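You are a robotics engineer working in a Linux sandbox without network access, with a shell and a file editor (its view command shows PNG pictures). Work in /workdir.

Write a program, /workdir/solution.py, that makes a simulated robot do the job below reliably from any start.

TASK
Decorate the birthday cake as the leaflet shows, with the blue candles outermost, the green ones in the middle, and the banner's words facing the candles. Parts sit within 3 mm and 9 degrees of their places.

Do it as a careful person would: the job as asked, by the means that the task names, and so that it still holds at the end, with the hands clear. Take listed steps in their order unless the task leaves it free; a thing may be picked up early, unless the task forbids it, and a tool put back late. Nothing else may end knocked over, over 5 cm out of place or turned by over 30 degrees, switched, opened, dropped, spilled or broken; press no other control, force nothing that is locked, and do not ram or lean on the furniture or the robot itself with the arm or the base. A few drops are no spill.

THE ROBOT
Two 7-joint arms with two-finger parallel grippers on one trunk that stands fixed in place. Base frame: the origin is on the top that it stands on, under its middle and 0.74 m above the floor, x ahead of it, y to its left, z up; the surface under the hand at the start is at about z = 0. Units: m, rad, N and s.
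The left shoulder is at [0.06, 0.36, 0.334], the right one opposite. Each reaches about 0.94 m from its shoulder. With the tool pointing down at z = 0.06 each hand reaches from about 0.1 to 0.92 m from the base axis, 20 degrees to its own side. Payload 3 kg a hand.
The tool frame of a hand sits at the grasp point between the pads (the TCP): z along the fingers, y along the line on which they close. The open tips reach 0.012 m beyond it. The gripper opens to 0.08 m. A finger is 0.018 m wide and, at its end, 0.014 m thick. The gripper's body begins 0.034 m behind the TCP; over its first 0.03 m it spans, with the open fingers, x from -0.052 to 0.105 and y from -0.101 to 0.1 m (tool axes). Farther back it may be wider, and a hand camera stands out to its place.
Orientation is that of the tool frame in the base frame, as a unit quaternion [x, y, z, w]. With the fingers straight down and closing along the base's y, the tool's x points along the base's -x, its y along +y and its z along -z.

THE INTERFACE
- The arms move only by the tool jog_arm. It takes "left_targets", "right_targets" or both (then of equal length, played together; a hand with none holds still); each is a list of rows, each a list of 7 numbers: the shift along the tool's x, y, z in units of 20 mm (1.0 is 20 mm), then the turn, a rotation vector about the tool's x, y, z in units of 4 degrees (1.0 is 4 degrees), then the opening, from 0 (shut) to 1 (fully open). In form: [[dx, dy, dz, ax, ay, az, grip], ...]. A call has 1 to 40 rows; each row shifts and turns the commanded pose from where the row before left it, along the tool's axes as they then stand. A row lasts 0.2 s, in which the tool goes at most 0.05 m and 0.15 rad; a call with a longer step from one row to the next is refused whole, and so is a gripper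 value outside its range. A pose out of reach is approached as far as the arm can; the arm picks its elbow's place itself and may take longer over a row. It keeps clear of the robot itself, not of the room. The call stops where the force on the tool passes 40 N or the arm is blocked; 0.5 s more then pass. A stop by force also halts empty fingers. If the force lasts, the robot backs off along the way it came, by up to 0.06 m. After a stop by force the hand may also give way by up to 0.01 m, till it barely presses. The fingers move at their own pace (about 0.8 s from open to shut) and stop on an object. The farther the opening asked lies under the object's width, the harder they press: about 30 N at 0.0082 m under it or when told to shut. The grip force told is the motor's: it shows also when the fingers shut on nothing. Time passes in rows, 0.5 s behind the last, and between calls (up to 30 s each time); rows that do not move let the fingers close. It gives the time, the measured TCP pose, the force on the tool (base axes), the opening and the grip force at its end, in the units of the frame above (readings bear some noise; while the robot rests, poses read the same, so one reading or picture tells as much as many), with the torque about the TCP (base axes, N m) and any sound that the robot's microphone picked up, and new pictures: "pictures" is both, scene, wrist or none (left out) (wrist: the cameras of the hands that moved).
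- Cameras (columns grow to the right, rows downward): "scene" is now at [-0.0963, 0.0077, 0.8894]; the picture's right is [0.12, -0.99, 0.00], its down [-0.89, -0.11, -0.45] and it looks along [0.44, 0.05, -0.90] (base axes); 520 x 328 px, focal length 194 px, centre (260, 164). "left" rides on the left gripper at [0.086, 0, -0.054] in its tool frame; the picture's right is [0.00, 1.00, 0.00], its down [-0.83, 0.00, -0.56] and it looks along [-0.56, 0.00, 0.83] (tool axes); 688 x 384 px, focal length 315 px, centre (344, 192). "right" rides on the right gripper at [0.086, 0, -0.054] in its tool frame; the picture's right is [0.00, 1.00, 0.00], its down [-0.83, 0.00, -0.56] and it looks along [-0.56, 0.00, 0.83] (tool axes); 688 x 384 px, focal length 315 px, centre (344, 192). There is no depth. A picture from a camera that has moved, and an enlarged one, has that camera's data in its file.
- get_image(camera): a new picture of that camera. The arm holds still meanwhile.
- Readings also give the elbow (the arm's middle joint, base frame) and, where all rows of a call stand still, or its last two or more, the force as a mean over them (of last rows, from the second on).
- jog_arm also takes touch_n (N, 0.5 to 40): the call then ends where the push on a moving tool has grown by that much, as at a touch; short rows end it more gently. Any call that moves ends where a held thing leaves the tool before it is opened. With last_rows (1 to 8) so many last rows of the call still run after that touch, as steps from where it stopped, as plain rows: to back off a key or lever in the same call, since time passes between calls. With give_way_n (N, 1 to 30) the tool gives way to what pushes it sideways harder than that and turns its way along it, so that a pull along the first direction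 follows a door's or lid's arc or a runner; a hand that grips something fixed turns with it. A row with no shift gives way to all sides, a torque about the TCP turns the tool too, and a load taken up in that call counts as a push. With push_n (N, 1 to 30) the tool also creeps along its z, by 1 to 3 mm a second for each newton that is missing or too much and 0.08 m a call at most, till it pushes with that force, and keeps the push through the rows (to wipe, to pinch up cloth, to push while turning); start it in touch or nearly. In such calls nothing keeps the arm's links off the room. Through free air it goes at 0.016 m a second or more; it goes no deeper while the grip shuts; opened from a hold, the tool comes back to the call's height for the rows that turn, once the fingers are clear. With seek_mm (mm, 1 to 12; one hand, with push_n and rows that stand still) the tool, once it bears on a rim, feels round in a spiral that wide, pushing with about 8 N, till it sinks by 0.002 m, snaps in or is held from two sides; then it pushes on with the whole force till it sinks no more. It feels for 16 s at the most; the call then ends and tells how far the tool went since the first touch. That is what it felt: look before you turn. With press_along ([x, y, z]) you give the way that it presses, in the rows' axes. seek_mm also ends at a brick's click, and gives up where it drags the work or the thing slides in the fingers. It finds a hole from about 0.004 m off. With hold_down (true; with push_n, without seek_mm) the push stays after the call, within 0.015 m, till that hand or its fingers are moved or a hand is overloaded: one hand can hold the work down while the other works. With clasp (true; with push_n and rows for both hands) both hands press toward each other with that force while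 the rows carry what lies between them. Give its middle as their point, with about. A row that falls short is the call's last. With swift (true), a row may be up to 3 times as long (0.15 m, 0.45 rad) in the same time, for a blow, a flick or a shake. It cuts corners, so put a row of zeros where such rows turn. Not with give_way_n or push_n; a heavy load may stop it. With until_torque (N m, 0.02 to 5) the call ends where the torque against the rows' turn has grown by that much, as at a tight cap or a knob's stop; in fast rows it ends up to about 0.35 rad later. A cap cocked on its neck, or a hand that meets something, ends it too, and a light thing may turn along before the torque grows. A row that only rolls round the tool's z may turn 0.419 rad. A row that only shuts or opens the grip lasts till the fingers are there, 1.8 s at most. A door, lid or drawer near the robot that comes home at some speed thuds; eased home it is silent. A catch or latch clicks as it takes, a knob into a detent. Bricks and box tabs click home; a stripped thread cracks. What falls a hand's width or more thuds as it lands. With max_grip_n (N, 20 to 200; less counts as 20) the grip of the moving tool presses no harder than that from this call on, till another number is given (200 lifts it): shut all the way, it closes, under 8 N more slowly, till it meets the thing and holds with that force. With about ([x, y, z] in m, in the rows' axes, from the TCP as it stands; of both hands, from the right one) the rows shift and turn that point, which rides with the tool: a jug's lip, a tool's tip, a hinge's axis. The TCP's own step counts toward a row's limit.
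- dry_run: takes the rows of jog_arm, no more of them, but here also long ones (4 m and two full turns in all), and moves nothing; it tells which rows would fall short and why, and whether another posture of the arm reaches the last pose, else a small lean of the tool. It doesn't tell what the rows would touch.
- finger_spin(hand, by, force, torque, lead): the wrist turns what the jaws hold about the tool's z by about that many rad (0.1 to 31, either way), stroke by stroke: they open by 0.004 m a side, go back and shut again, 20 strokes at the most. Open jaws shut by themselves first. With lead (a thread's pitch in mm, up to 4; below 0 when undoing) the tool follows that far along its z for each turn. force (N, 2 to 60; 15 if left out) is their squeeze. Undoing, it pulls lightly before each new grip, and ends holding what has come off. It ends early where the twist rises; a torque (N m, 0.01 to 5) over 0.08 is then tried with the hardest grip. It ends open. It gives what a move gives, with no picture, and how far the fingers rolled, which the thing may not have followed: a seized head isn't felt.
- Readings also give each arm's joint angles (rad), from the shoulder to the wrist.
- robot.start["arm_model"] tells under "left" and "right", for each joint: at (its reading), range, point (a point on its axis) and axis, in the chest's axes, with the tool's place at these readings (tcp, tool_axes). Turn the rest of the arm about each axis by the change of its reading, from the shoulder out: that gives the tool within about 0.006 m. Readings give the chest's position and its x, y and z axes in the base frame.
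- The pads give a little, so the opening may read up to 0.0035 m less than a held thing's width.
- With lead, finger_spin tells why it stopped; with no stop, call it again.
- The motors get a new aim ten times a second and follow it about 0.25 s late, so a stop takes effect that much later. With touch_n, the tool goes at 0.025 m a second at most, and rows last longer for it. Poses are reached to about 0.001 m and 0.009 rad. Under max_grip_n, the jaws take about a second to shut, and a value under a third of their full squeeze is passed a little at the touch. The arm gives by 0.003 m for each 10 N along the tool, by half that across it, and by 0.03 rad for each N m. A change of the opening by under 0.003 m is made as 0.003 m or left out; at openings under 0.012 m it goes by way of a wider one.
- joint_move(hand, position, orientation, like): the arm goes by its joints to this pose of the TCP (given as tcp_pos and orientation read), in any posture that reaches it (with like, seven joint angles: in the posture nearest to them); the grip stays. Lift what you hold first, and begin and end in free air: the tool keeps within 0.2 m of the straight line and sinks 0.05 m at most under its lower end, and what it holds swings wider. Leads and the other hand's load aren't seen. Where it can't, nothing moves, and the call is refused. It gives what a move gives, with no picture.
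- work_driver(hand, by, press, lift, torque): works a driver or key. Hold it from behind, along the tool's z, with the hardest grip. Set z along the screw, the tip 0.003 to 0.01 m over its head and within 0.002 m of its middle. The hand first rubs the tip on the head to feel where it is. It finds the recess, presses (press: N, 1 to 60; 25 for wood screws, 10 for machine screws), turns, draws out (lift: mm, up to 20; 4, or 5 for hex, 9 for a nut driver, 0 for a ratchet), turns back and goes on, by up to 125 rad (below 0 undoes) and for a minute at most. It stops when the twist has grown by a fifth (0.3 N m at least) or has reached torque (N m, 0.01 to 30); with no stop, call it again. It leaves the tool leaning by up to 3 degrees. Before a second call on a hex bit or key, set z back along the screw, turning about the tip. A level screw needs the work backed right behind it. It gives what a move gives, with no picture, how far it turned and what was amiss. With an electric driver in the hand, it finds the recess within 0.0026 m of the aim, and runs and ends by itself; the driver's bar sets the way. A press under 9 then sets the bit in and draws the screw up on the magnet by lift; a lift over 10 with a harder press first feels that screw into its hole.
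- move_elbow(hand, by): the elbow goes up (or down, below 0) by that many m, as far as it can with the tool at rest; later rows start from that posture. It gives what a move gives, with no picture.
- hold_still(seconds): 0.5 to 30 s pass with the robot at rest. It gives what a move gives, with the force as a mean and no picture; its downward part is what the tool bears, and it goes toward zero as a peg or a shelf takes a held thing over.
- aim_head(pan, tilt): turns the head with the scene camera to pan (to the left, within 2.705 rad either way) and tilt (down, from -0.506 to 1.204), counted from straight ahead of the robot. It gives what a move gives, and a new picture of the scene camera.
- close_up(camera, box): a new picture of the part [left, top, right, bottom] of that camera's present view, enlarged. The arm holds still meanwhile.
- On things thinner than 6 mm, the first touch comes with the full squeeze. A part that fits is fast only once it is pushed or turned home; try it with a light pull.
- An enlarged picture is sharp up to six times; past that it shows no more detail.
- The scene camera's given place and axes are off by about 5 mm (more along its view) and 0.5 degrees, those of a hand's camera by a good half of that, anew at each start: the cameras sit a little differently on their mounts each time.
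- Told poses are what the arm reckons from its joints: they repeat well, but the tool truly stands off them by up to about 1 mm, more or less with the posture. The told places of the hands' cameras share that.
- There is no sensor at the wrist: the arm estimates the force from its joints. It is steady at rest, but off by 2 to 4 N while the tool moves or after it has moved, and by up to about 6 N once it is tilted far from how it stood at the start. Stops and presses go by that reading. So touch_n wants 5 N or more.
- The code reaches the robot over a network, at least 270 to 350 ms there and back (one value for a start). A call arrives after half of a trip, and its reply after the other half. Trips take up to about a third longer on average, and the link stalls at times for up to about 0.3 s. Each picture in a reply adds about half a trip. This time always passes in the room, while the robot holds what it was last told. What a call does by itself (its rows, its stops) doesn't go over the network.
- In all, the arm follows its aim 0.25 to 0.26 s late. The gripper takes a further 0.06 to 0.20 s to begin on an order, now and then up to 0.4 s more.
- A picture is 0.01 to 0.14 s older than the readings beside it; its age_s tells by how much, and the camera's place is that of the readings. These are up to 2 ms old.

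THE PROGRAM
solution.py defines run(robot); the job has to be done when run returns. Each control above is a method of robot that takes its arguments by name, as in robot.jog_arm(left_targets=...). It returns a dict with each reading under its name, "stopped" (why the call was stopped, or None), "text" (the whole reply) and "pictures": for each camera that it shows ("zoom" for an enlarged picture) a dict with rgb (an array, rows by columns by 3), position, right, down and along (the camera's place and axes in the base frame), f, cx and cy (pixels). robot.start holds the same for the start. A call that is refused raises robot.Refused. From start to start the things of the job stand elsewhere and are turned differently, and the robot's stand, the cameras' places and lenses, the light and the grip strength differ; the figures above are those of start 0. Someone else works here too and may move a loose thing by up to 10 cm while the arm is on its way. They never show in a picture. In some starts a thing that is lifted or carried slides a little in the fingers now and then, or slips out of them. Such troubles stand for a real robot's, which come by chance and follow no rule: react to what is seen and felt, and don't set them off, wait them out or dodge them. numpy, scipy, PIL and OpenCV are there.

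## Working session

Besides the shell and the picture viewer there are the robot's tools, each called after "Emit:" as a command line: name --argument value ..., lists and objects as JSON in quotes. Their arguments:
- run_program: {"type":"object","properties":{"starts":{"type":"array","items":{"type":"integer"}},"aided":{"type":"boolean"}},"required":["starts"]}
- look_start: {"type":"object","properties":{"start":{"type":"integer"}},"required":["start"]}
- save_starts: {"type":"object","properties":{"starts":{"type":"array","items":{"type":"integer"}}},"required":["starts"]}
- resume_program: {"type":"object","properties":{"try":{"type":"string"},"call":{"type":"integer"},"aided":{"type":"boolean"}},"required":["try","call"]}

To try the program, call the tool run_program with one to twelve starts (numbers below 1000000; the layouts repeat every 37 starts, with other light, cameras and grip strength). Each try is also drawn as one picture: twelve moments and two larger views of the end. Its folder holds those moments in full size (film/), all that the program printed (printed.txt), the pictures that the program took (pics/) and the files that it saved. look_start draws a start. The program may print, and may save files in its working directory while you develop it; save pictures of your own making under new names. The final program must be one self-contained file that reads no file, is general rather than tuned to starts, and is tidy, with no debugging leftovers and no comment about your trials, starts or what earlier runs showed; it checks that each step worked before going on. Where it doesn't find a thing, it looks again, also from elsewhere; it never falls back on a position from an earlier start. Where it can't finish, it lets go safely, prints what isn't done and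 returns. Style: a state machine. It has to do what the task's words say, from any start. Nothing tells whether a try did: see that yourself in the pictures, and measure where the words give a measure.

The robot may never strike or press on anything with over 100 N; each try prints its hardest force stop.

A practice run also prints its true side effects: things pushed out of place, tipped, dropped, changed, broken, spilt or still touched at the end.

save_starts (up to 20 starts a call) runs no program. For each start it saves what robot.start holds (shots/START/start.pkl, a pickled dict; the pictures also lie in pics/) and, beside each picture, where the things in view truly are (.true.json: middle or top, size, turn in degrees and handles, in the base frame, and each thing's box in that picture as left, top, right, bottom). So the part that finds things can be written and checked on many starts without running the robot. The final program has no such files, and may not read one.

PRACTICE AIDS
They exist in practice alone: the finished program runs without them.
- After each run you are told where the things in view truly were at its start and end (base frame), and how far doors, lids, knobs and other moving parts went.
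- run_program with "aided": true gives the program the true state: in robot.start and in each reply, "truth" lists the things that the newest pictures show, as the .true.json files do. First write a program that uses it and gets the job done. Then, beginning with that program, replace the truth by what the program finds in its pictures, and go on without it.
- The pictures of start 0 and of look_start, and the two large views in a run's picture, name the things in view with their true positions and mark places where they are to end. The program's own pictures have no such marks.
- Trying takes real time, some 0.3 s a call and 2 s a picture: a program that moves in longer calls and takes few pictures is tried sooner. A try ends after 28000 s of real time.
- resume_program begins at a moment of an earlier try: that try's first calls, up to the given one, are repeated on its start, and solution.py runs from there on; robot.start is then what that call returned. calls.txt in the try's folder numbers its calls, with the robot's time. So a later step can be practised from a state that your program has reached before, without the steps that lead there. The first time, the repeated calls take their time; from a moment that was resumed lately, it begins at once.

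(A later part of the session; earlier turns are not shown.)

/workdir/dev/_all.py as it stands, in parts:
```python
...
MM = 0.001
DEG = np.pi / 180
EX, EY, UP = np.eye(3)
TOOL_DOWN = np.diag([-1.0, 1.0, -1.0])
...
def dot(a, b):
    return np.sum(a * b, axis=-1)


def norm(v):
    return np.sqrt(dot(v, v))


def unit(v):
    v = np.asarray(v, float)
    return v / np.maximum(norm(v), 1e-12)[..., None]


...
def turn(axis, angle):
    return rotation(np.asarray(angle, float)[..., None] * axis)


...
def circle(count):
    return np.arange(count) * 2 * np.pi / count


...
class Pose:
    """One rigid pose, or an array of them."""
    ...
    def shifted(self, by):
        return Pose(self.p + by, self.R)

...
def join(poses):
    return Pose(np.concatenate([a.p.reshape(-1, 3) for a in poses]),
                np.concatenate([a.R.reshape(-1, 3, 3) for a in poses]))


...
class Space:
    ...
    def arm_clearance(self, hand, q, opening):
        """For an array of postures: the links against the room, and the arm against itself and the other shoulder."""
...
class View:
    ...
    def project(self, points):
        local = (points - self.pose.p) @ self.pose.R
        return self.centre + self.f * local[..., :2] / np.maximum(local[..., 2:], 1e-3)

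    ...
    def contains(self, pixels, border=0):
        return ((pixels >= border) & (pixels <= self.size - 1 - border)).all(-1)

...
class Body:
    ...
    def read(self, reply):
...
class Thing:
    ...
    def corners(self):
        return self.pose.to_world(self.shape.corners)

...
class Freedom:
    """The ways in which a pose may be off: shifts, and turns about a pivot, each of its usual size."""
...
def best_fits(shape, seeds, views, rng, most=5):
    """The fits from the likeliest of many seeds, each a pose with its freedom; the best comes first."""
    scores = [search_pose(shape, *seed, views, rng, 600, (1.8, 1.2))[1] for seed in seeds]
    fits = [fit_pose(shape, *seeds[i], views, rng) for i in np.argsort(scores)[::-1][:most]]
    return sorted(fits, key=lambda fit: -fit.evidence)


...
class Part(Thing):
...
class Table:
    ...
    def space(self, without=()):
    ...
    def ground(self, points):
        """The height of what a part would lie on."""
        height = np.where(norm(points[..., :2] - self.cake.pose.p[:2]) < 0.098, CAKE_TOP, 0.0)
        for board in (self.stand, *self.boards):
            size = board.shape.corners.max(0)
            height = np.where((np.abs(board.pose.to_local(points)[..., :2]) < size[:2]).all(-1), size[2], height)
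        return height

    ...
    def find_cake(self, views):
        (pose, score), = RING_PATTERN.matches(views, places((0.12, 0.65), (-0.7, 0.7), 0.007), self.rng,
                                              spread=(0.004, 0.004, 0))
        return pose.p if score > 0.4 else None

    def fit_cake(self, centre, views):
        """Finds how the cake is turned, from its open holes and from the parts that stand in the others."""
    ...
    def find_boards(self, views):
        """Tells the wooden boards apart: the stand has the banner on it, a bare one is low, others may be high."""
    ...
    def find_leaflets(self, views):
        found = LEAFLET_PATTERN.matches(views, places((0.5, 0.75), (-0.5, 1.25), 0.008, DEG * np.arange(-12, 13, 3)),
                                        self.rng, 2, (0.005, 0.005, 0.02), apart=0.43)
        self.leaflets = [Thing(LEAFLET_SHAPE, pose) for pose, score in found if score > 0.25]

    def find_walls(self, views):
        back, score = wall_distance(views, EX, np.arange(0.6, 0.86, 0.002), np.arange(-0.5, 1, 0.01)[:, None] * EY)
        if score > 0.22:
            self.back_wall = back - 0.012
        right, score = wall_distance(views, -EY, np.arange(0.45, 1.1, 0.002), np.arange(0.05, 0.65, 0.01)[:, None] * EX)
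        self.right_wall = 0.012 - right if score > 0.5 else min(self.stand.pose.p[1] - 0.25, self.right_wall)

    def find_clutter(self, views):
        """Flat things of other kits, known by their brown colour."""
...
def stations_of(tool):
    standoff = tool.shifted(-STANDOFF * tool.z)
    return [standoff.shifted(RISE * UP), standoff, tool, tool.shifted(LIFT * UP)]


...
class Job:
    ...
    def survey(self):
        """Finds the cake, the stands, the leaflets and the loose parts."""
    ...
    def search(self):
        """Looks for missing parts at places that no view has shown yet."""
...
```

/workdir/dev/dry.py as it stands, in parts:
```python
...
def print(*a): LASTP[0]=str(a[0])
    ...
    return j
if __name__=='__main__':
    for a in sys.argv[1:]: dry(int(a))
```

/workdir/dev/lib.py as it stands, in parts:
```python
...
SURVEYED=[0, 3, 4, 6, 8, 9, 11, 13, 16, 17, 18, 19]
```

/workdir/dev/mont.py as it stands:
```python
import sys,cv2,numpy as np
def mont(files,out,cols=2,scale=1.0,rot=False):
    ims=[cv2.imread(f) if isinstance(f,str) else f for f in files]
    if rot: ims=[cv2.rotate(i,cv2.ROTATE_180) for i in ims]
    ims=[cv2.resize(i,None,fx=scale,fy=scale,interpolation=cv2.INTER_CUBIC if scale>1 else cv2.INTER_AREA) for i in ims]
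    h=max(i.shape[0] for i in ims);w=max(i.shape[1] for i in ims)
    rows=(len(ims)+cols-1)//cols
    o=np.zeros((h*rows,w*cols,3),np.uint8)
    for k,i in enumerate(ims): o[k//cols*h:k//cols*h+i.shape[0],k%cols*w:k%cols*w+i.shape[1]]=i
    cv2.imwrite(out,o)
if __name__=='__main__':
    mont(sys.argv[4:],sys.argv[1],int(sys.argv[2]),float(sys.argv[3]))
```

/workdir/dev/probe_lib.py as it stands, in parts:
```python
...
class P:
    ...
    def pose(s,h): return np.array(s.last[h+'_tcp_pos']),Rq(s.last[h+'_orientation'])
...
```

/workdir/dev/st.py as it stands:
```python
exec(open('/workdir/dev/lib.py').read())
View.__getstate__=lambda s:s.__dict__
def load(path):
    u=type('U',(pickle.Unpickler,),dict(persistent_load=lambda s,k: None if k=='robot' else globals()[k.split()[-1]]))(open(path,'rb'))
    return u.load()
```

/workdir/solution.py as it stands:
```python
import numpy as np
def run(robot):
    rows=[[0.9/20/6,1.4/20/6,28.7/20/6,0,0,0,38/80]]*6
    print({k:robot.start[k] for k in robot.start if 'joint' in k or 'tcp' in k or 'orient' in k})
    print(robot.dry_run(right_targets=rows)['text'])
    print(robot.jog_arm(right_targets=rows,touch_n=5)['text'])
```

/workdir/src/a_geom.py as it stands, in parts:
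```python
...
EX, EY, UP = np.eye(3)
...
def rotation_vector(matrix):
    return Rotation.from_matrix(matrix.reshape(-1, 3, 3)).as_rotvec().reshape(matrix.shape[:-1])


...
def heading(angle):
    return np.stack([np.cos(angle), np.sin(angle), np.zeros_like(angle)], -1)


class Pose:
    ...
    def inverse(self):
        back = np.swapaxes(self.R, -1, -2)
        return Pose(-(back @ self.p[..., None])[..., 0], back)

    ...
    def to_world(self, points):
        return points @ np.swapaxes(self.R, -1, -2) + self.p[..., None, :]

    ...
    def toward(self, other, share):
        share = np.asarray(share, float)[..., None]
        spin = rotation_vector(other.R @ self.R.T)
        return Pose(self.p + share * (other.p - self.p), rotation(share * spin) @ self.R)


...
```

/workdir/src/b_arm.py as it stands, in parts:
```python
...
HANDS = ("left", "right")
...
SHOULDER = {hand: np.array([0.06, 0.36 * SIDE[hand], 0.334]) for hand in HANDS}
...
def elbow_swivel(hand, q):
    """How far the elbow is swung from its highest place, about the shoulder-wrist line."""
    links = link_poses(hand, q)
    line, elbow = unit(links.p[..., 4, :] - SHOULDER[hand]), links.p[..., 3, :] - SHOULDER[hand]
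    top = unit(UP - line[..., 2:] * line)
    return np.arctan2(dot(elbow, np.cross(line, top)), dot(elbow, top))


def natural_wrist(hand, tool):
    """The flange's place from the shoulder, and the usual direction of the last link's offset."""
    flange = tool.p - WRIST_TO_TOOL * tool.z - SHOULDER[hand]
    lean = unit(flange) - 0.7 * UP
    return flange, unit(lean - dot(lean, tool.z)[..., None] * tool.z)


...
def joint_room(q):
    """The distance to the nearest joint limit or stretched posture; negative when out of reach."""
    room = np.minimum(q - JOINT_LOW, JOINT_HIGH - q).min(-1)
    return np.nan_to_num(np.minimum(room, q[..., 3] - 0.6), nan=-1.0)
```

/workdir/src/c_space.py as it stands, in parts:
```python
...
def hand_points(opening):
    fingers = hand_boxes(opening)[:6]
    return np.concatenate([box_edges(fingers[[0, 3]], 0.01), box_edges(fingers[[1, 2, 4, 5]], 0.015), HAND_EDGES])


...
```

View /workdir/v/a.png

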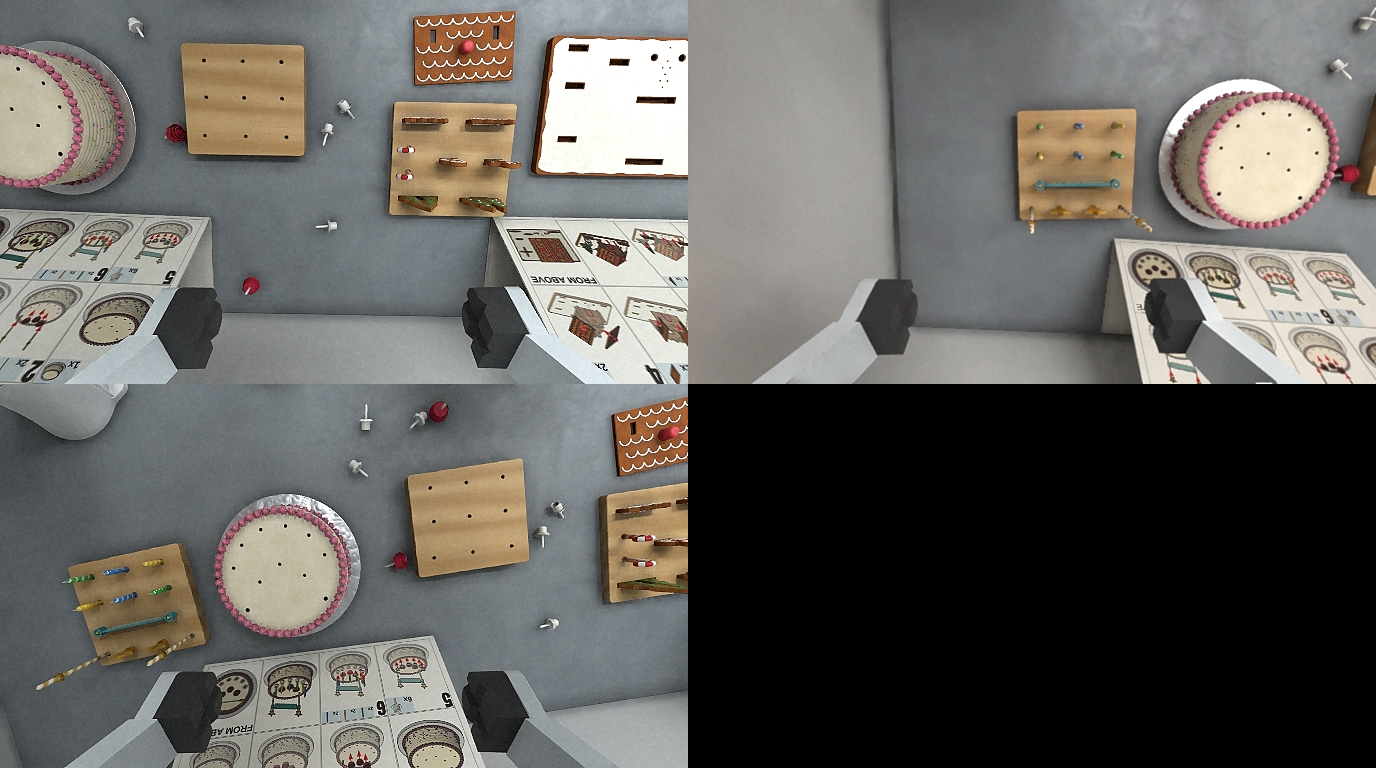

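```bash
cd /workdir; sed -n 1,107p src/b_arm.py; cat dev/t_ref.py | head -30
```

```text
# ---------------------------------------------------------------- the arms

HANDS = ("left", "right")
OTHER = {"left": "right", "right": "left"}
SIDE = {"left": 1.0, "right": -1.0}
SHOULDER = {hand: np.array([0.06, 0.36 * SIDE[hand], 0.334]) for hand in HANDS}
LINKS = ((0, 0, 0), (0, 0, -1), (0, 0.316, 1), (0.0825, 0, 1),
         (-0.0825, 0.384, -1), (0, 0, 1), (0.088, 0, 1))  # offset, length, quarter twists
WRIST_TO_TOOL = 0.207
JOINT_LOW = np.array([-2.862, -1.727, -2.862, 0.105, -2.862, -0.575, -3.647])
JOINT_HIGH = np.array([2.862, 1.727, 2.862, 3.036, 2.862, 3.124, 2.076])
FULL_OPENING = 0.08


def link_poses(hand, q):
    """The frames of the seven links and of the tool, along the last array axis."""
    mirror = -SIDE[hand]
    angles = q * np.array([mirror, 1, mirror, -1, mirror, -1, mirror]) + np.pi * (np.arange(7) == 5)
    x, y, z, p = (np.broadcast_to(v, q.shape[:-1] + (3,)) for v in (EX, EY, UP, SHOULDER[hand]))
    places, axes = [], []
    for i, (offset, length, twist) in enumerate(LINKS):
        if twist:
            y, z = twist * z, -twist * y
        p = p + offset * x + length * z
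        c, s = np.cos(angles[..., i, None]), np.sin(angles[..., i, None])
        x, y = c * x + s * y, c * y - s * x
        places.append(p)
        axes.append(np.stack([x, y, z], -1))
    places.append(p + WRIST_TO_TOOL * z)
    axes.append(np.stack([-x, -y, z], -1))
    return Pose(np.stack(places, -2), np.stack(axes, -3))


def tool_pose(hand, q):
    links = link_poses(hand, q)
    return Pose(links.p[..., 7, :], links.R[..., 7, :, :])


def elbow_swivel(hand, q):
    """How far the elbow is swung from its highest place, about the shoulder-wrist line."""
    links = link_poses(hand, q)
    line, elbow = unit(links.p[..., 4, :] - SHOULDER[hand]), links.p[..., 3, :] - SHOULDER[hand]
    top = unit(UP - line[..., 2:] * line)
    return np.arctan2(dot(elbow, np.cross(line, top)), dot(elbow, top))


def natural_wrist(hand, tool):
    """The flange's place from the shoulder, and the usual direction of the last link's offset."""
    flange = tool.p - WRIST_TO_TOOL * tool.z - SHOULDER[hand]
    lean = unit(flange) - 0.7 * UP
    return flange, unit(lean - dot(lean, tool.z)[..., None] * tool.z)


def twist_of(hand, q):
    """The arm's free motion as one number: the elbow's swivel plus the wrist's turn round the tool."""
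    links, tool = link_poses(hand, q), tool_pose(hand, q)
    _, usual = natural_wrist(hand, tool)
    offset = links.x[..., 5, :]
    return elbow_swivel(hand, q) + np.arctan2(dot(offset, np.cross(usual, tool.z)), dot(offset, usual))


def joints_for(hand, tool, twist):
    """Inverse kinematics for a given twist (see twist_of); NaN where the pose is out of reach."""
    flange, usual = natural_wrist(hand, tool)
    z7, sideways = tool.z, np.cross(usual, tool.z)
    upper, lower = np.hypot(0.316, 0.0825), np.hypot(0.384, 0.0825)
    twist = np.asarray(twist, float)[..., None] + 0 * flange[..., :1]
    spin, before = 0.3 * twist, None
    for _ in range(9):
        x6 = np.cos(spin) * usual + np.sin(spin) * sideways
        wrist = flange - 0.088 * x6
        reach = norm(wrist)[..., None]
        line = wrist / reach
        top = unit(UP - line[..., 2:] * line)
        out = np.cos(twist - spin) * top + np.sin(twist - spin) * np.cross(line, top)
        cosine = np.clip((upper ** 2 + reach ** 2 - lower ** 2) / (2 * upper * reach), -1, 1)
        elbow = cosine * line + np.sqrt(1 - cosine ** 2) * out
        z4, z6 = np.cross(line, out), np.cross(z7, x6)
        forearm = unit(wrist - upper * elbow)
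        z5 = (0.384 * forearm - 0.0825 * np.cross(z4, forearm)) / lower
        skew = dot(z5, z6)[..., None]
        slope = 1.5 if before is None else (skew - before[1]) / (spin - before[0] + 1e-12)
        before = spin, skew
        spin = spin - np.clip(skew / np.maximum(slope, 0.2), -0.5, 0.5)
    z3 = (0.316 * elbow + 0.0825 * np.cross(z4, elbow)) / upper
    x3 = np.cross(z3, z4)
    q1, q2 = np.arctan2(z3[..., 1], z3[..., 0]), np.arccos(np.clip(z3[..., 2], -1, 1))
    z2 = heading(q1 + np.pi / 2)
    q3 = np.arctan2(dot(x3, z2), dot(x3, np.cross(z2, z3)))
    flip = np.abs(q3) > np.pi / 2
    q1, q2, q3 = wrap(q1 + flip * np.pi), np.where(flip, -q2, q2), wrap(q3 + flip * np.pi)
    q4 = np.arctan2(dot(z5, x3), dot(z5, z3)) % (2 * np.pi)
    q5 = np.arctan2(dot(z6, np.cross(z5, z4)), dot(z6, z4))
    q6 = np.arctan2(dot(z5, x6), dot(z5, z7))
    mirror = -SIDE[hand]
    q7 = wrap(mirror * np.arctan2(-dot(tool.x, z6), -dot(tool.x, x6)) + np.pi / 4) - np.pi / 4
    q = np.stack([mirror * q1, q2, mirror * q3, q4, mirror * q5, q6, q7], -1)
    failed = (np.abs(skew[..., 0]) > 1e-3) | (reach[..., 0] > upper + lower - 0.004)
    return np.where(failed[..., None], np.nan, q)


def joint_room(q):
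    """The distance to the nearest joint limit or stretched posture; negative when out of reach."""
    room = np.minimum(q - JOINT_LOW, JOINT_HIGH - q).min(-1)
    return np.nan_to_num(np.minimum(room, q[..., 3] - 0.6), nan=-1.0)


exec(open('/workdir/dev/lib.py').read())
import re,sys
def segs(h,q):
    L=link_poses(h,q).p; P=[SHOULDER[h]*(1,1,0),L[0],L[3],L[4],L[6],L[7]]
    return [np.linspace(a,b,25) for a,b in zip(P,P[1:])]
N=['base','upper','fore','wrist','hand']
def rep(h,q,o,tag):
    A,B=segs(h,q),segs(OTHER[h],o)
    D=sorted((norm(a[:,None]-b).min(),N[i],N[j]) for i,a in enumerate(A) for j,b in enumerate(B))
    chest=[(norm(a[:,:2]).min()) for a in A[1:]]
    print(tag,h[0],' '.join(f'{a}-{b} {d:.3f}' for d,a,b in D[:4]),'| axis',np.round(chest,3),'q',q.round(2))
for run in sys.argv[1:]:
    rows=[]
    for l in open(f'/workdir/runs/{run}/log.txt'):
        m=re.search(r'REFUSED.*?(\[.*?\]) from (\{.*\})',l)
        if m:
            q=np.array(eval(m.group(1))); Q={k:np.array(v) for k,v in eval(m.group(2)).items()}
            h=min(HANDS,key=lambda h:norm(Q[h]-q)+(norm(tool_pose(h,q).p[:2]-(.35,0))>.5)*9); rows.append((h,q,Q))
    for i,(h,q,Q) in enumerate(rows):
        last=i==len(rows)-1 or norm(rows[i+1][2][OTHER[h]]-Q[OTHER[h]])>.05
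        if last: rep(h,q,Q[OTHER[h]],run[2:]+' NO '); rep(h,Q[h],Q[OTHER[h]],run[2:]+' ok ')
```

```bash
cd /workdir; cat > dev/t_k1.py <<'E'
exec(open('/workdir/dev/lib.py').read())
import inspect
src=open('/workdir/src/b_arm.py').read(); f=src[src.index('def joints_for'):src.index('def joint_room')]
exec(f.replace('def joints_for','def jf2').replace('0.3 * twist','0.9 * twist'))
t=Table(None); sp=t.space(); sp.boxes=sp.boxes[:2]
TW=DEG*np.arange(-180,180,10)
for x,y in [(.30,.36),(.28,.36),(.25,.36),(.22,.36),(.19,.36),(.15,.25),(.221,.307),(.259,.201)]:
    for name,F in(('old',joints_for),('new',jf2)):
        out=[]
        for yaw in circle(8):
            tool=Pose((x,y,.014),turn(UP,yaw)@TOOL_DOWN); st=stations_of(tool)
            q=np.stack([F('left',s,TW) for s in st],1); room=joint_room(q).min(1); ok=room>.07
            if ok.any():
                g=sp.arm_clearance('left',q[ok].reshape(-1,7),.03).reshape(-1,4).min(1); b=np.argmax(g)
                out.append(f'{ok.sum()}:{g.max()/MM:.0f}@{TW[ok][b]/DEG:.0f}'); best=q[ok][b][2]
            else: out.append(f'({room.max():.2f})')
        print(x,y,name,' '.join(out), best.round(1) if ':' in ''.join(out) else '')
E
OMP_NUM_THREADS=1 python dev/t_k1.py
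```

```text
0.3 0.36 old (-0.06) (-0.06) (-0.06) (-0.06) (-0.06) (-0.06) (-0.06) (-0.06) 
0.3 0.36 new (-0.06) (-0.06) (-0.06) (-0.06) (-0.06) (-0.06) (-0.06) (-0.06) 
0.28 0.36 old (-0.13) (-0.13) (-0.13) (-0.13) (-0.13) (-0.13) (-0.13) (-0.13) 
0.28 0.36 new (-0.13) (-0.13) (-0.13) (-0.13) (-0.13) (-0.13) (-0.13) (-0.13) 
0.25 0.36 old (-0.24) (-0.24) (-0.24) (-0.24) (-0.24) (-0.24) (-0.24) (-0.24) 
0.25 0.36 new (-0.24) (-0.24) (-0.24) (-0.24) (-0.24) (-0.24) (-0.24) (-0.24) 
0.22 0.36 old (-0.40) (-0.40) (-0.40) (-0.40) (-0.40) (-0.40) (-0.40) (-0.40) 
0.22 0.36 new (-0.41) (-0.41) (-0.41) (-0.41) (-0.41) (-0.41) (-0.41) (-0.41) 
0.19 0.36 old (-0.57) (-0.57) (-0.57) (-0.57) (-0.57) (-0.57) (-0.57) (-0.57) 
0.19 0.36 new (-0.57) (-0.57) (-0.57) (-0.57) (-0.57) (-0.57) (-0.57) (-0.57) 
0.15 0.25 old (-0.57) (-0.57) (-0.57) (-0.57) (-0.57) (-0.57) (-0.57) (-0.57) 
0.15 0.25 new (-0.57) (-0.57) (-0.57) (-0.57) (-0.57) (-0.57) (-0.57) (-0.57) 
0.221 0.307 old (-0.34) (-0.34) (-0.34) (-0.34) (-0.34) (-0.34) (-0.34) (-0.34) 
0.221 0.307 new (-0.34) (-0.34) (-0.34) (-0.34) (-0.34) (-0.34) (-0.34) (-0.34) 
0.259 0.201 old (-0.01) (-0.01) (-0.01) (-0.01) (-0.01) (-0.01) (-0.01) (-0.01) 
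0.259 0.201 new (-0.01) (-0.01) (-0.01) (-0.01) (-0.01) (-0.01) (-0.01) (-0.01) 
```

```bash
cd /workdir; cat > dev/t_k2.py <<'E'
exec(open('/workdir/dev/lib.py').read())
src=open('/workdir/src/b_arm.py').read(); f=src[src.index('def joints_for'):src.index('def joint_room')]
tail=f[f.index('    z3 = (0.316'):]
exec('''def jf3(hand,tool,spin,root):
    flange, usual = natural_wrist(hand, tool)
    z7, sideways = tool.z, np.cross(usual, tool.z)
    upper, lower = np.hypot(0.316, 0.0825), np.hypot(0.384, 0.0825)
    spin = np.asarray(spin, float)[..., None] + 0 * flange[..., :1]
    x6 = np.cos(spin) * usual + np.sin(spin) * sideways
    wrist = flange - 0.088 * x6
    reach = norm(wrist)[..., None]; line = wrist / reach
    top = unit(UP - line[..., 2:] * line); z6=np.cross(z7,x6)
    cosine = np.clip((upper ** 2 + reach ** 2 - lower ** 2) / (2 * upper * reach), -1, 1)
    def at(sw):
        out = np.cos(sw) * top + np.sin(sw) * np.cross(line, top)
        elbow = cosine * line + np.sqrt(1 - cosine ** 2) * out
        z4 = np.cross(line, out); forearm = unit(wrist - upper * elbow)
        z5 = (0.384 * forearm - 0.0825 * np.cross(z4, forearm)) / lower
        return elbow,z4,z5,dot(z5,z6)[...,None]
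    s0,s1,s2=at(0)[3],at(np.pi/2)[3],at(np.pi)[3]
    C=(s0+s2)/2; A=s0-C; B=s1-C
    sw=np.arctan2(B,A)+root*np.arccos(np.clip(-C/np.hypot(A,B),-1,1))
    elbow,z4,z5,skew=at(sw)
'''+tail)
t=Table(None); sp=t.space(); sp.boxes=sp.boxes[:2]
TW=DEG*np.arange(-180,180,5)
if __name__=='__main__':
  for x,y in [(.34,.36),(.30,.36),(.28,.36),(.25,.36),(.22,.36),(.19,.36),(.15,.25),(.221,.307),(.259,.201)]:
    out=[]
    for yaw in circle(8):
        tool=Pose((x,y,.014),turn(UP,yaw)@TOOL_DOWN); st=stations_of(tool)
        q=np.concatenate([np.stack([jf3('left',s,TW,r) for s in st],1) for r in(1,-1)]); room=joint_room(q).min(1); ok=room>.07
        if ok.any():
            g=sp.arm_clearance('left',q[ok].reshape(-1,7),.03).reshape(-1,4).min(1); b=np.argmax(g+room[ok]*.1)
            out.append(f'{ok.sum()}:{g[b]/MM:.0f}@{np.tile(TW,2)[ok][b]/DEG:.0f}/{room[ok][b]:.2f}'); best=q[ok][b][2]
        else: out.append(f'({room.max():.2f})')
    print(x,y,' '.join(out), (best.round(1), round(elbow_swivel('left',best)/DEG)) if ':' in ''.join(out) else '')
E
OMP_NUM_THREADS=1 python dev/t_k2.py
```

```text
0.34 0.36 4:82@150/0.11 8:80@-150/0.11 8:79@155/0.08 8:80@-150/0.11 8:82@150/0.11 8:80@-150/0.11 4:76@-155/0.08 8:80@-150/0.11 (array([ 0.1,  0.4, -0.2,  2.5, -2.7, -0.2,  1.8]), 5)
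0.3 0.36 6:54@150/0.12 12:51@150/0.12 12:27@145/0.15 12:51@-150/0.12 12:54@-150/0.12 12:51@150/0.12 6:27@-145/0.15 12:51@-150/0.12 (array([-0. ,  0.4, -0.1,  2.6, -2.7, -0.1,  1.8]), 3)
0.28 0.36 7:26@145/0.17 14:24@145/0.17 14:13@145/0.17 14:24@145/0.17 14:26@145/0.17 14:24@145/0.17 7:13@-145/0.17 14:24@145/0.17 (array([ 0.1,  0.4,  0.1,  2.7,  2.7, -0.1, -3.3]), -2)
0.25 0.36 8:-5@140/0.16 16:-5@-140/0.16 16:-5@-140/0.16 16:-5@-140/0.16 16:-5@-140/0.16 16:-5@-140/0.16 8:-5@-140/0.16 16:-5@-140/0.16 (array([-0.2,  0.3,  0. ,  2.8, -2.7,  0. ,  1.7]), 0)
0.22 0.36 1:-32@145/0.08 2:-32@-145/0.08 2:-32@-145/0.08 2:-32@-145/0.08 2:-32@-145/0.08 2:-32@-145/0.08 1:-32@-145/0.08 2:-32@-145/0.08 (array([-0.3,  0.3,  0.1,  2.9, -2.8,  0.1,  1.7]), -1)
0.19 0.36 (-0.00) (-0.00) (-0.00) (-0.00) (-0.00) (-0.00) (-0.00) (-0.00) 
0.15 0.25 (0.03) (0.03) (0.03) (0.03) (0.03) (0.03) (0.03) (0.03) 
0.221 0.307 6:-27@-145/0.11 8:-27@-145/0.11 8:-27@-145/0.11 8:-27@-145/0.11 8:-27@-145/0.11 8:-27@-145/0.11 5:-27@-145/0.11 7:-27@145/0.11 (array([ 0.6,  0.3, -0. ,  2.9,  2.7,  0. , -3. ]), 1)
0.259 0.201 10:74@150/0.14 10:46@-150/0.14 10:69@-150/0.14 10:75@-150/0.14 10:74@150/0.14 6:46@-150/0.14 10:69@-150/0.14 5:75@150/0.14 (array([ 0.7,  0.4,  0.1,  2.6,  2.7, -0.1, -2.7]), -3)
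```

```bash
cd /workdir; { cat src/a_geom.py src/b_arm.py; cat <<'E'
def rows_to(a,b,n):
    line=a.toward(b,np.arange(n+1)/n); out=[]
    for i in range(n):
        s=line[i].inverse()@line[i+1]; out.append([float(v) for v in (*s.p/.02,*rotation_vector(s.R)/(4*DEG),1)])
    return out
def run(robot):
    T={h:Pose(robot.start[h+'_tcp_pos'],Rotation.from_quat(robot.start[h+'_orientation']).as_matrix()) for h in HANDS}
    r=robot.jog_arm(left_targets=rows_to(T['left'],Pose((.5,.65,.45),TOOL_DOWN),20))
    T['left']=Pose(r['left_tcp_pos'],Rotation.from_quat(r['left_orientation']).as_matrix())
    def probe(h,*pts,R=TOOL_DOWN):
        P=[T[h]]+[Pose(p,R) for p in pts]; rows=[]
        for a,b in zip(P[:-1],P[1:]): rows+=rows_to(a,b,20 if b is P[-1] else 8)
        print(h,pts,robot.dry_run(**{h+'_targets':rows})['text'][:420])
    probe('right',(.4,.1,.2),(.36,.31,.03),(.16,.31,.03))
    probe('right',(.4,.1,.2),(.2,.1,.03),(.2,.35,.03))
    probe('left',(.5,.4,.2),(.38,.36,.015),(.18,.36,.015))
    probe('left',(.5,.4,.2),(.38,.36,.015),(.18,.36,.015),R=turn(EY,.35)@TOOL_DOWN)
E
} > solution.py
```

```text
(no output)
```

Emit:
run_program --starts '[0]'

```text
start 0: the program ran to its end; ended at 7 s after 5 calls; force stops 0; side effects: none; picture: runs/015_start0/film.png
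truly, at the start (base frame, m): birthday cake middle [0.351, 0.041, 0.047], turned -91.0 degrees; birthday banner middle [0.334, -0.259, 0.038], turned -97.0 degrees; cake leaflet middle [0.631, 0.039, 0.133], turned -85.0 degrees; candle stand middle [0.308, -0.256, 0.026], turned -97.0 degrees
truly, at the end (base frame, m): birthday cake middle [0.351, 0.041, 0.047], turned -91.0 degrees; birthday banner middle [0.334, -0.259, 0.038], turned -97.0 degrees; pointed tree cookie middle [0.512, 0.643, 0.054], turned -90.0 degrees; snowman cookie middle [0.447, 0.69, 0.041], turned -90.0 degrees; forked tree cookie middle [0.512, 0.747, 0.05], turned -90.0 degrees; gingerbread man middle [0.447, 0.765, 0.047], turned -90.0 degrees; candle stand middle [0.308, -0.256, 0.026], turned -97.0 degrees; gingerbread fence middle [0.382, 0.643, 0.03], turned -90.0 degrees; gingerbread fence middle [0.382, 0.747, 0.03], turned -90.0 degrees; garden cookie rack middle [0.447, 0.695, 0.009], turned -90.0 degrees; cake leaflet middle [0.631, 0.039, 0.133], turned -85.0 degrees
right ((0.4, 0.1, 0.2), (0.36, 0.31, 0.03), (0.16, 0.31, 0.03)) right hand would fall short: row 26, 27, 28, 29, 30, 31, 32, 33, 34, 35, 36 (row 26: the arm would meet the robot's body; short by 0.008 m and 0.0 rad; no clear posture reaches the last pose from here)
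right ((0.4, 0.1, 0.2), (0.2, 0.1, 0.03), (0.2, 0.35, 0.03)) right hand would fall short: row 29, 30, 31, 32, 33, 34, 35, 36 (row 29: the arm would meet the robot's body; short by 0.014 m and 0.0 rad; no clear posture reaches the last pose from here)
left ((0.5, 0.4, 0.2), (0.38, 0.36, 0.015), (0.18, 0.36, 0.015)) left hand would fall short: row 28, 29, 30, 31, 32, 33, 34, 35, 36 (row 28: joint 4, 6 at its end (1 is at the shoulder); short by 0.012 m and 0.0 rad; no clear posture reaches the last pose from here)
left ((0.5, 0.4, 0.2), (0.38, 0.36, 0.015), (0.18, 0.36, 0.015)) left hand would fall short: row 31, 32, 33, 34, 35, 36 (row 31: the arm would meet the robot's body; short by 0.01 m and 0.0 rad; no clear posture reaches the last pose from here)
```

```bash
cd /workdir; { cat src/a_geom.py src/b_arm.py src/c_space.py; cat <<'E'
import re
def rows_to(a,b,n):
    line=a.toward(b,np.arange(n+1)/n); out=[]
    for i in range(n):
        s=line[i].inverse()@line[i+1]; out.append([float(v) for v in (*s.p/.02,*rotation_vector(s.R)/(4*DEG),.5)])
    return out
def run(robot):
    T={h:Pose(robot.start[h+'_tcp_pos'],Rotation.from_quat(robot.start[h+'_orientation']).as_matrix()) for h in HANDS}
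    r=robot.jog_arm(left_targets=rows_to(T['left'],Pose((.5,.65,.45),TOOL_DOWN),20))
    T['left']=Pose(r['left_tcp_pos'],Rotation.from_quat(r['left_orientation']).as_matrix())
    S=SHOULDER['left']*(1,1,0)
    def probe(h,az,yaw,lean):
        d=heading(np.array(az*DEG)); R=turn(np.cross(UP,d),lean*DEG)@turn(UP,(az+yaw)*DEG)@TOOL_DOWN
        P=[T[h],Pose(S+.36*d+.15*UP,R),Pose(S+.30*d+.016*UP,R),Pose(S+.075*d+.016*UP,R)]
        rows=rows_to(P[0],P[1],8)+rows_to(P[1],P[2],2)+rows_to(P[2],P[3],30)
        t=robot.dry_run(**{h+'_targets':rows})['text']; m=re.search(r'\(row (\d+): (.*?); short by ([\d.]+) m',t)
        if not m: return print(h[0],az,yaw,lean,t[:60])
        k=int(m.group(1)); rad=.30-.225*(k-10)/30+float(m.group(3))
        H=Pose(S+rad*d+.016*UP,R).to_world(hand_points(.04)); i=norm((H-S)[:,:2]).argmin()
        print(h[0],az,yaw,lean,'row',k,m.group(2)[-22:],f'r={rad:.3f} near={norm((H[i]-S)[:2]):.3f}',(hand_points(.04)[i]*1e3).round().astype(int))
    for yaw in (0,60,120,180):
        for lean in (0,30): probe('right',-55,yaw,lean)
    for yaw in (0,90,170):
        for lean in (20,45): probe('left',0,yaw,lean)
    for yaw in (90,140,180): probe('right',-15,yaw,0)
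E
} > solution.py
```

```text
(no output)
```

Emit:
run_program --starts '[0]'

```text
start 0: the program ran to its end; ended at 11 s after 18 calls; force stops 0; side effects: none; picture: runs/016_start0/film.png
truly, at the start (base frame, m): birthday cake middle [0.351, 0.041, 0.047], turned -91.0 degrees; birthday banner middle [0.334, -0.259, 0.038], turned -97.0 degrees; cake leaflet middle [0.631, 0.039, 0.133], turned -85.0 degrees; candle stand middle [0.308, -0.256, 0.026], turned -97.0 degrees
truly, at the end (base frame, m): birthday cake middle [0.351, 0.041, 0.047], turned -91.0 degrees; birthday banner middle [0.334, -0.259, 0.038], turned -97.0 degrees; pointed tree cookie middle [0.512, 0.643, 0.054], turned -90.0 degrees; snowman cookie middle [0.447, 0.69, 0.041], turned -90.0 degrees; forked tree cookie middle [0.512, 0.747, 0.05], turned -90.0 degrees; gingerbread man middle [0.447, 0.765, 0.047], turned -90.0 degrees; candle stand middle [0.308, -0.256, 0.026], turned -97.0 degrees; gingerbread fence middle [0.382, 0.643, 0.03], turned -90.0 degrees; gingerbread fence middle [0.382, 0.747, 0.03], turned -90.0 degrees; garden cookie rack middle [0.447, 0.695, 0.009], turned -90.0 degrees; cake leaflet middle [0.631, 0.039, 0.133], turned -85.0 degrees
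r -55 0 0 row 22  meet the robot's body r=0.215 near=0.108 [108 -16 -86]
r -55 0 30 row 29  meet the robot's body r=0.165 near=0.097 [108 -16 -47]
r -55 60 0 row 25  meet the robot's body r=0.195 near=0.090 [  33  105 -112]
r -55 60 30 row 30  meet the robot's body r=0.158 near=0.093 [ 22 103 -31]
r -55 120 0 row 25  meet the robot's body r=0.193 near=0.088 [ -33  105 -112]
r -55 120 30 row 30  meet the robot's body r=0.156 near=0.091 [-22 103 -31]
r -55 180 0 row 30  meet the robot's body r=0.158 near=0.103 [-55   0 -84]
r -55 180 30 row 33 uld meet the other arm r=0.135 near=0.108 [-55   0 -43]
l 0 0 20 row 25  meet the robot's body r=0.195 near=0.110 [108 -16 -47]
l 0 0 45 row 33  meet the robot's body r=0.136 near=0.094 [108 -16 -47]
l 0 90 20 row 25  meet the robot's body r=0.195 near=0.108 [  0 103 -31]
l 0 90 45 row 32  meet the robot's body r=0.145 near=0.094 [  0 103 -31]
l 0 170 20 row 31 (1 is at the shoulder) r=0.152 near=0.114 [-55  19 -43]
l 0 170 45 row 36  meet the robot's body r=0.112 near=0.099 [-6 20 12]
r -15 90 0 row 23  meet the robot's body r=0.209 near=0.105 [   0  105 -112]
r -15 140 0 row 30  meet the robot's body r=0.159 near=0.089 [ -33  105 -112]
r -15 180 0 row 30  meet the robot's body r=0.157 near=0.102 [-55   0 -84]
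```

```bash
cd /workdir; cat dev/t_s3.py | cut -c1-220 | head -24; cat dev/t_wall.py | head -12 | cut -c1-200; python - <<'E'
import pickle,numpy as np
R=pickle.load(open('/workdir/dev/real.pkl','rb'))
for s,T in R.items():
    print(s,len(T),[(t['name'][0],int(t['centre'][0]*1e3),int(t['centre'][1]*1e3),t['tilt']) for t in T if min(np.hypot(t['centre'][0]-.06,abs(t['centre'][1])-.36),np.hypot(t['centre'][0]+.1,t['centre'][1])-.03)<.2 or t['centre'][0]>.6 or t['centre'][2]>.024])
E
```

```text
exec(open('/workdir/dev/lib.py').read())
ims=[]
def poly(im,v,th,col):
    for s in th.shape.solids:
        px=v.project(th.pose.to_world(s.corners))
        if np.abs(px).max()<5000: cv2.polylines(im,[cv2.convexHull(np.int32(px*8))],True,col,1,cv2.LINE_AA,3)
tabs={}
for s in SURVEYED:
    out,T=survey(s); views=[d['view'] for d in out]
    for d in out:
        v=d['view']; v.cast=np.median(v.chroma,axis=(0,1))
        for t in d['tviews']: t.cast=v.cast
    t0=time.time(); tb=Table(np.random.default_rng(0))
    c=tb.find_cake(views); t1=time.time()
    ok=tb.fit_cake(c,[max(out[2]['tviews']+[out[1]['view']],key=lambda v:v.contains(v.project(c+.086*UP+.08*heading(circle(12)))).sum()+v.f/1000)]); t2=time.time()
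    tb.find_boards(views); t3=time.time(); tb.find_leaflets(views); t4=time.time(); tb.find_clutter(views)
    tr={}
    for f in glob.glob(f'shots/{s}/pics/*.true.json'):
        d=json.load(open(f))
        for t in (d if isinstance(d,list) else d['things']): tr[t['name']]=t
    def e(th,n,dy=0):
        if n not in tr or not th: return None
        return ((th.pose.p[:2]-tr[n]['centre'][:2])/MM).round(1).tolist(),round(float(wrap(th.pose.yaw-(tr[n]['yaw']+dy)*DEG)/DEG),1)
    print(s,'cake',e(tb.cake,'birthday cake'),'stand',e(tb.stand,'candle stand'),'leaf',e(tb.leaflets[0],'cake leaflet',90),len(tb.leaflets),['rack' if b.shape is RACK_SHAPE else 'bare' for b in tb.boards],len(tb.clutter
exec(open('/workdir/dev/lib.py').read())
def jview(f):
    p=json.load(open(f)); im=cv2.imread(f[:-5]+'.png')[:,:,::-1].copy()
    return View(told_pose(p),p['f'],np.array([p['cx'],p['cy']])-.5,im)
def scan(views,out,offs,along):
    lines=offs[:,None,None]*out+along
    tot=0;cnt=0
    for v in views:
        seen=v.contains(v.project(lines),4)
        w,t=(v.sample(v.mask('light'),v.project(lines+s*.008*out)) for s in (1,-1))
        tot=tot+(np.clip((w-t)/.25,-1,1)*seen).sum(1); cnt=cnt+seen.sum(1)
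    sc=tot/(cnt+10); i=sc.argmax(); far=np.abs(offs-offs[i])>.02
0 9 [('c', 151, 252, 68)]
3 9 [('s', 229, 314, 143), ('c', 620, 275, 108), ('c', 180, 466, 108)]
4 9 [('c', 90, 21, 111)]
6 9 [('c', 638, -72, 111)]
8 9 [('c', 143, 208, 108), ('c', 330, 254, 8), ('c', 99, 89, 68)]
9 9 [('s', 682, 380, 180), ('s', 249, 419, 143), ('c', 237, 312, 69)]
11 9 [('s', 683, 248, 180), ('s', 177, 229, 180)]
13 9 [('c', 221, 307, 111), ('c', 210, 332, 68)]
16 0 []
17 9 [('s', 164, 262, 67), ('s', 166, 217, 144)]
18 9 [('c', 188, -234, 111), ('c', 178, -369, 111)]
19 9 [('s', 172, 234, 144)]
```

```bash
cd /workdir; cat > dev/mk_tables.py <<'E'
exec(open('/workdir/dev/st.py').read())
def dump(tb):
    P=lambda th:(th.pose.p,th.pose.R)
    return dict(cake=P(tb.cake),stand=P(tb.stand),boards=[(b.shape is RACK_SHAPE,P(b)) for b in tb.boards],leaflets=[P(l) for l in tb.leaflets],
      clutter=[(c.shape.corners.max(0),P(c)) for c in tb.clutter],walls=(tb.back_wall,tb.right_wall),loose=[(p.kind is ROSE,P(p)) for p in tb.parts if not p.base])
D={}
for s in SURVEYED:
    out,T=survey(s); views=[d['view'] for d in out]
    T=[t for t in T if t['name'] in('sugar rose','candle holder')]
    if not T: continue
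    for d in out:
        v=d['view']; v.cast=np.median(v.chroma,axis=(0,1))
        for t in d['tviews']: t.cast=v.cast
    tb=Table(np.random.default_rng(0)); c=tb.find_cake(views)
    tb.fit_cake(c,[max(out[2]['tviews']+[out[1]['view']],key=lambda v:v.contains(v.project(c+.086*UP+.08*heading(circle(12)))).sum()+v.f/1000)])
    if not tb.cake: tb.cake=Thing(CAKE_SHAPE,Pose(c))
    tb.find_boards(views); tb.find_leaflets(views); tb.find_walls(views); tb.find_clutter(views)
    rep=[]
    for t in T:
        k=ROSE if 'rose' in t['name'] else HOLDER; c=np.array(t['centre'])
        V=[v for d in out for v in d['tviews'] if v.contains(v.project(c),25)] or [v for v in views if v.contains(v.project(c),5)]
        R=turn(UP,circle(24))@turn(EY,t['tilt']*DEG)
        seeds=[(Pose(c-r@k.shape.middle,r),Freedom(c,[MM*EX,MM*EY],[5*DEG*UP])) for r in R]
        f=best_fits(k.shape,seeds,V[:2],tb.rng,4)[0]
        tb.parts.append(Part(k.shape,f.pose.shifted((tb.ground(c[None])[0]+.0002-f.pose.to_world(k.shape.corners)[:,2].min())*UP if t['tilt']>30 else 0),k,k.colour)); rep.append(round(f.quality,2))
    D[s]=dump(tb); print(s,tb.back_wall,tb.right_wall,len(tb.leaflets),rep,flush=True)
for s in(1,2,5):
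    j=load(sorted(glob.glob(f'/workdir/runs/013_start{s}/states/*.pkl'))[1]); tb=j.table; tb.back_wall=.69 if s==1 else .733; tb.right_wall=tb.stand.pose.p[1]-.25
    D[s]=dump(tb); print(s,len(D[s]['loose']))
pickle.dump(dict(sorted(D.items())),open('/workdir/dev/tables.pkl','wb'))
E
OMP_NUM_THREADS=1 python dev/mk_tables.py 2>&1 | sed 's/np.float64//g'
```

```text
0 0.7340000000000001 -0.524 2 [(0.66), (0.67), (0.58), (0.81), (0.84), (0.86), (0.83), (0.0), (0.0)]
3 0.7420000000000001 -0.526 2 [(0.61), (0.63), (0.57), (0.86), (0.92), (0.91), (0.81), (0.73), (0.0)]
4 0.7360000000000001 -0.8260000000000003 2 [(0.55), (0.58), (0.58), (0.91), (0.83), (0.76), (0.82), (0.8), (0.87)]
6 0.7380000000000001 -0.9260000000000004 2 [(0.65), (0.74), (0.61), (0.81), (0.84), (0.75), (0.72), (0.87), (0.86)]
8 0.7480000000000001 -0.7220000000000002 2 [(0.7), (0.63), (0.65), (0.81), (0.79), (0.73), (0.92), (0.82), (0.83)]
9 0.7440000000000001 -0.526 2 [(0.6), (0.54), (0.61), (0.92), (0.91), (0.79), (0.8), (0.92), (0.0)]
11 0.7480000000000001 -0.6260000000000001 2 [(0.34), (0.49), (0.67), (0.74), (0.78), (0.85), (0.9), (0.89), (0.84)]
13 0.7420000000000001 -0.6760000000000002 2 [(0.65), (0.58), (0.63), (0.77), (0.78), (0.62), (0.8), (0.9), (0.72)]
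17 0.7420000000000001 -0.6320000000000001 2 [(0.73), (0.73), (0.58), (0.85), (0.73), (0.76), (0.82), (0.9), (0.91)]
18 0.7360000000000001 -0.9240000000000004 2 [(0.62), (0.59), (0.58), (0.86), (0.79), (0.9), (0.83), (0.84), (0.75)]
19 0.7420000000000001 -0.7220000000000002 2 [(0.7), (0.69), (0.76), (0.87), (0.81), (0.8), (0.83), (0.83), (0.89)]
1 8
2 9
5 9
```

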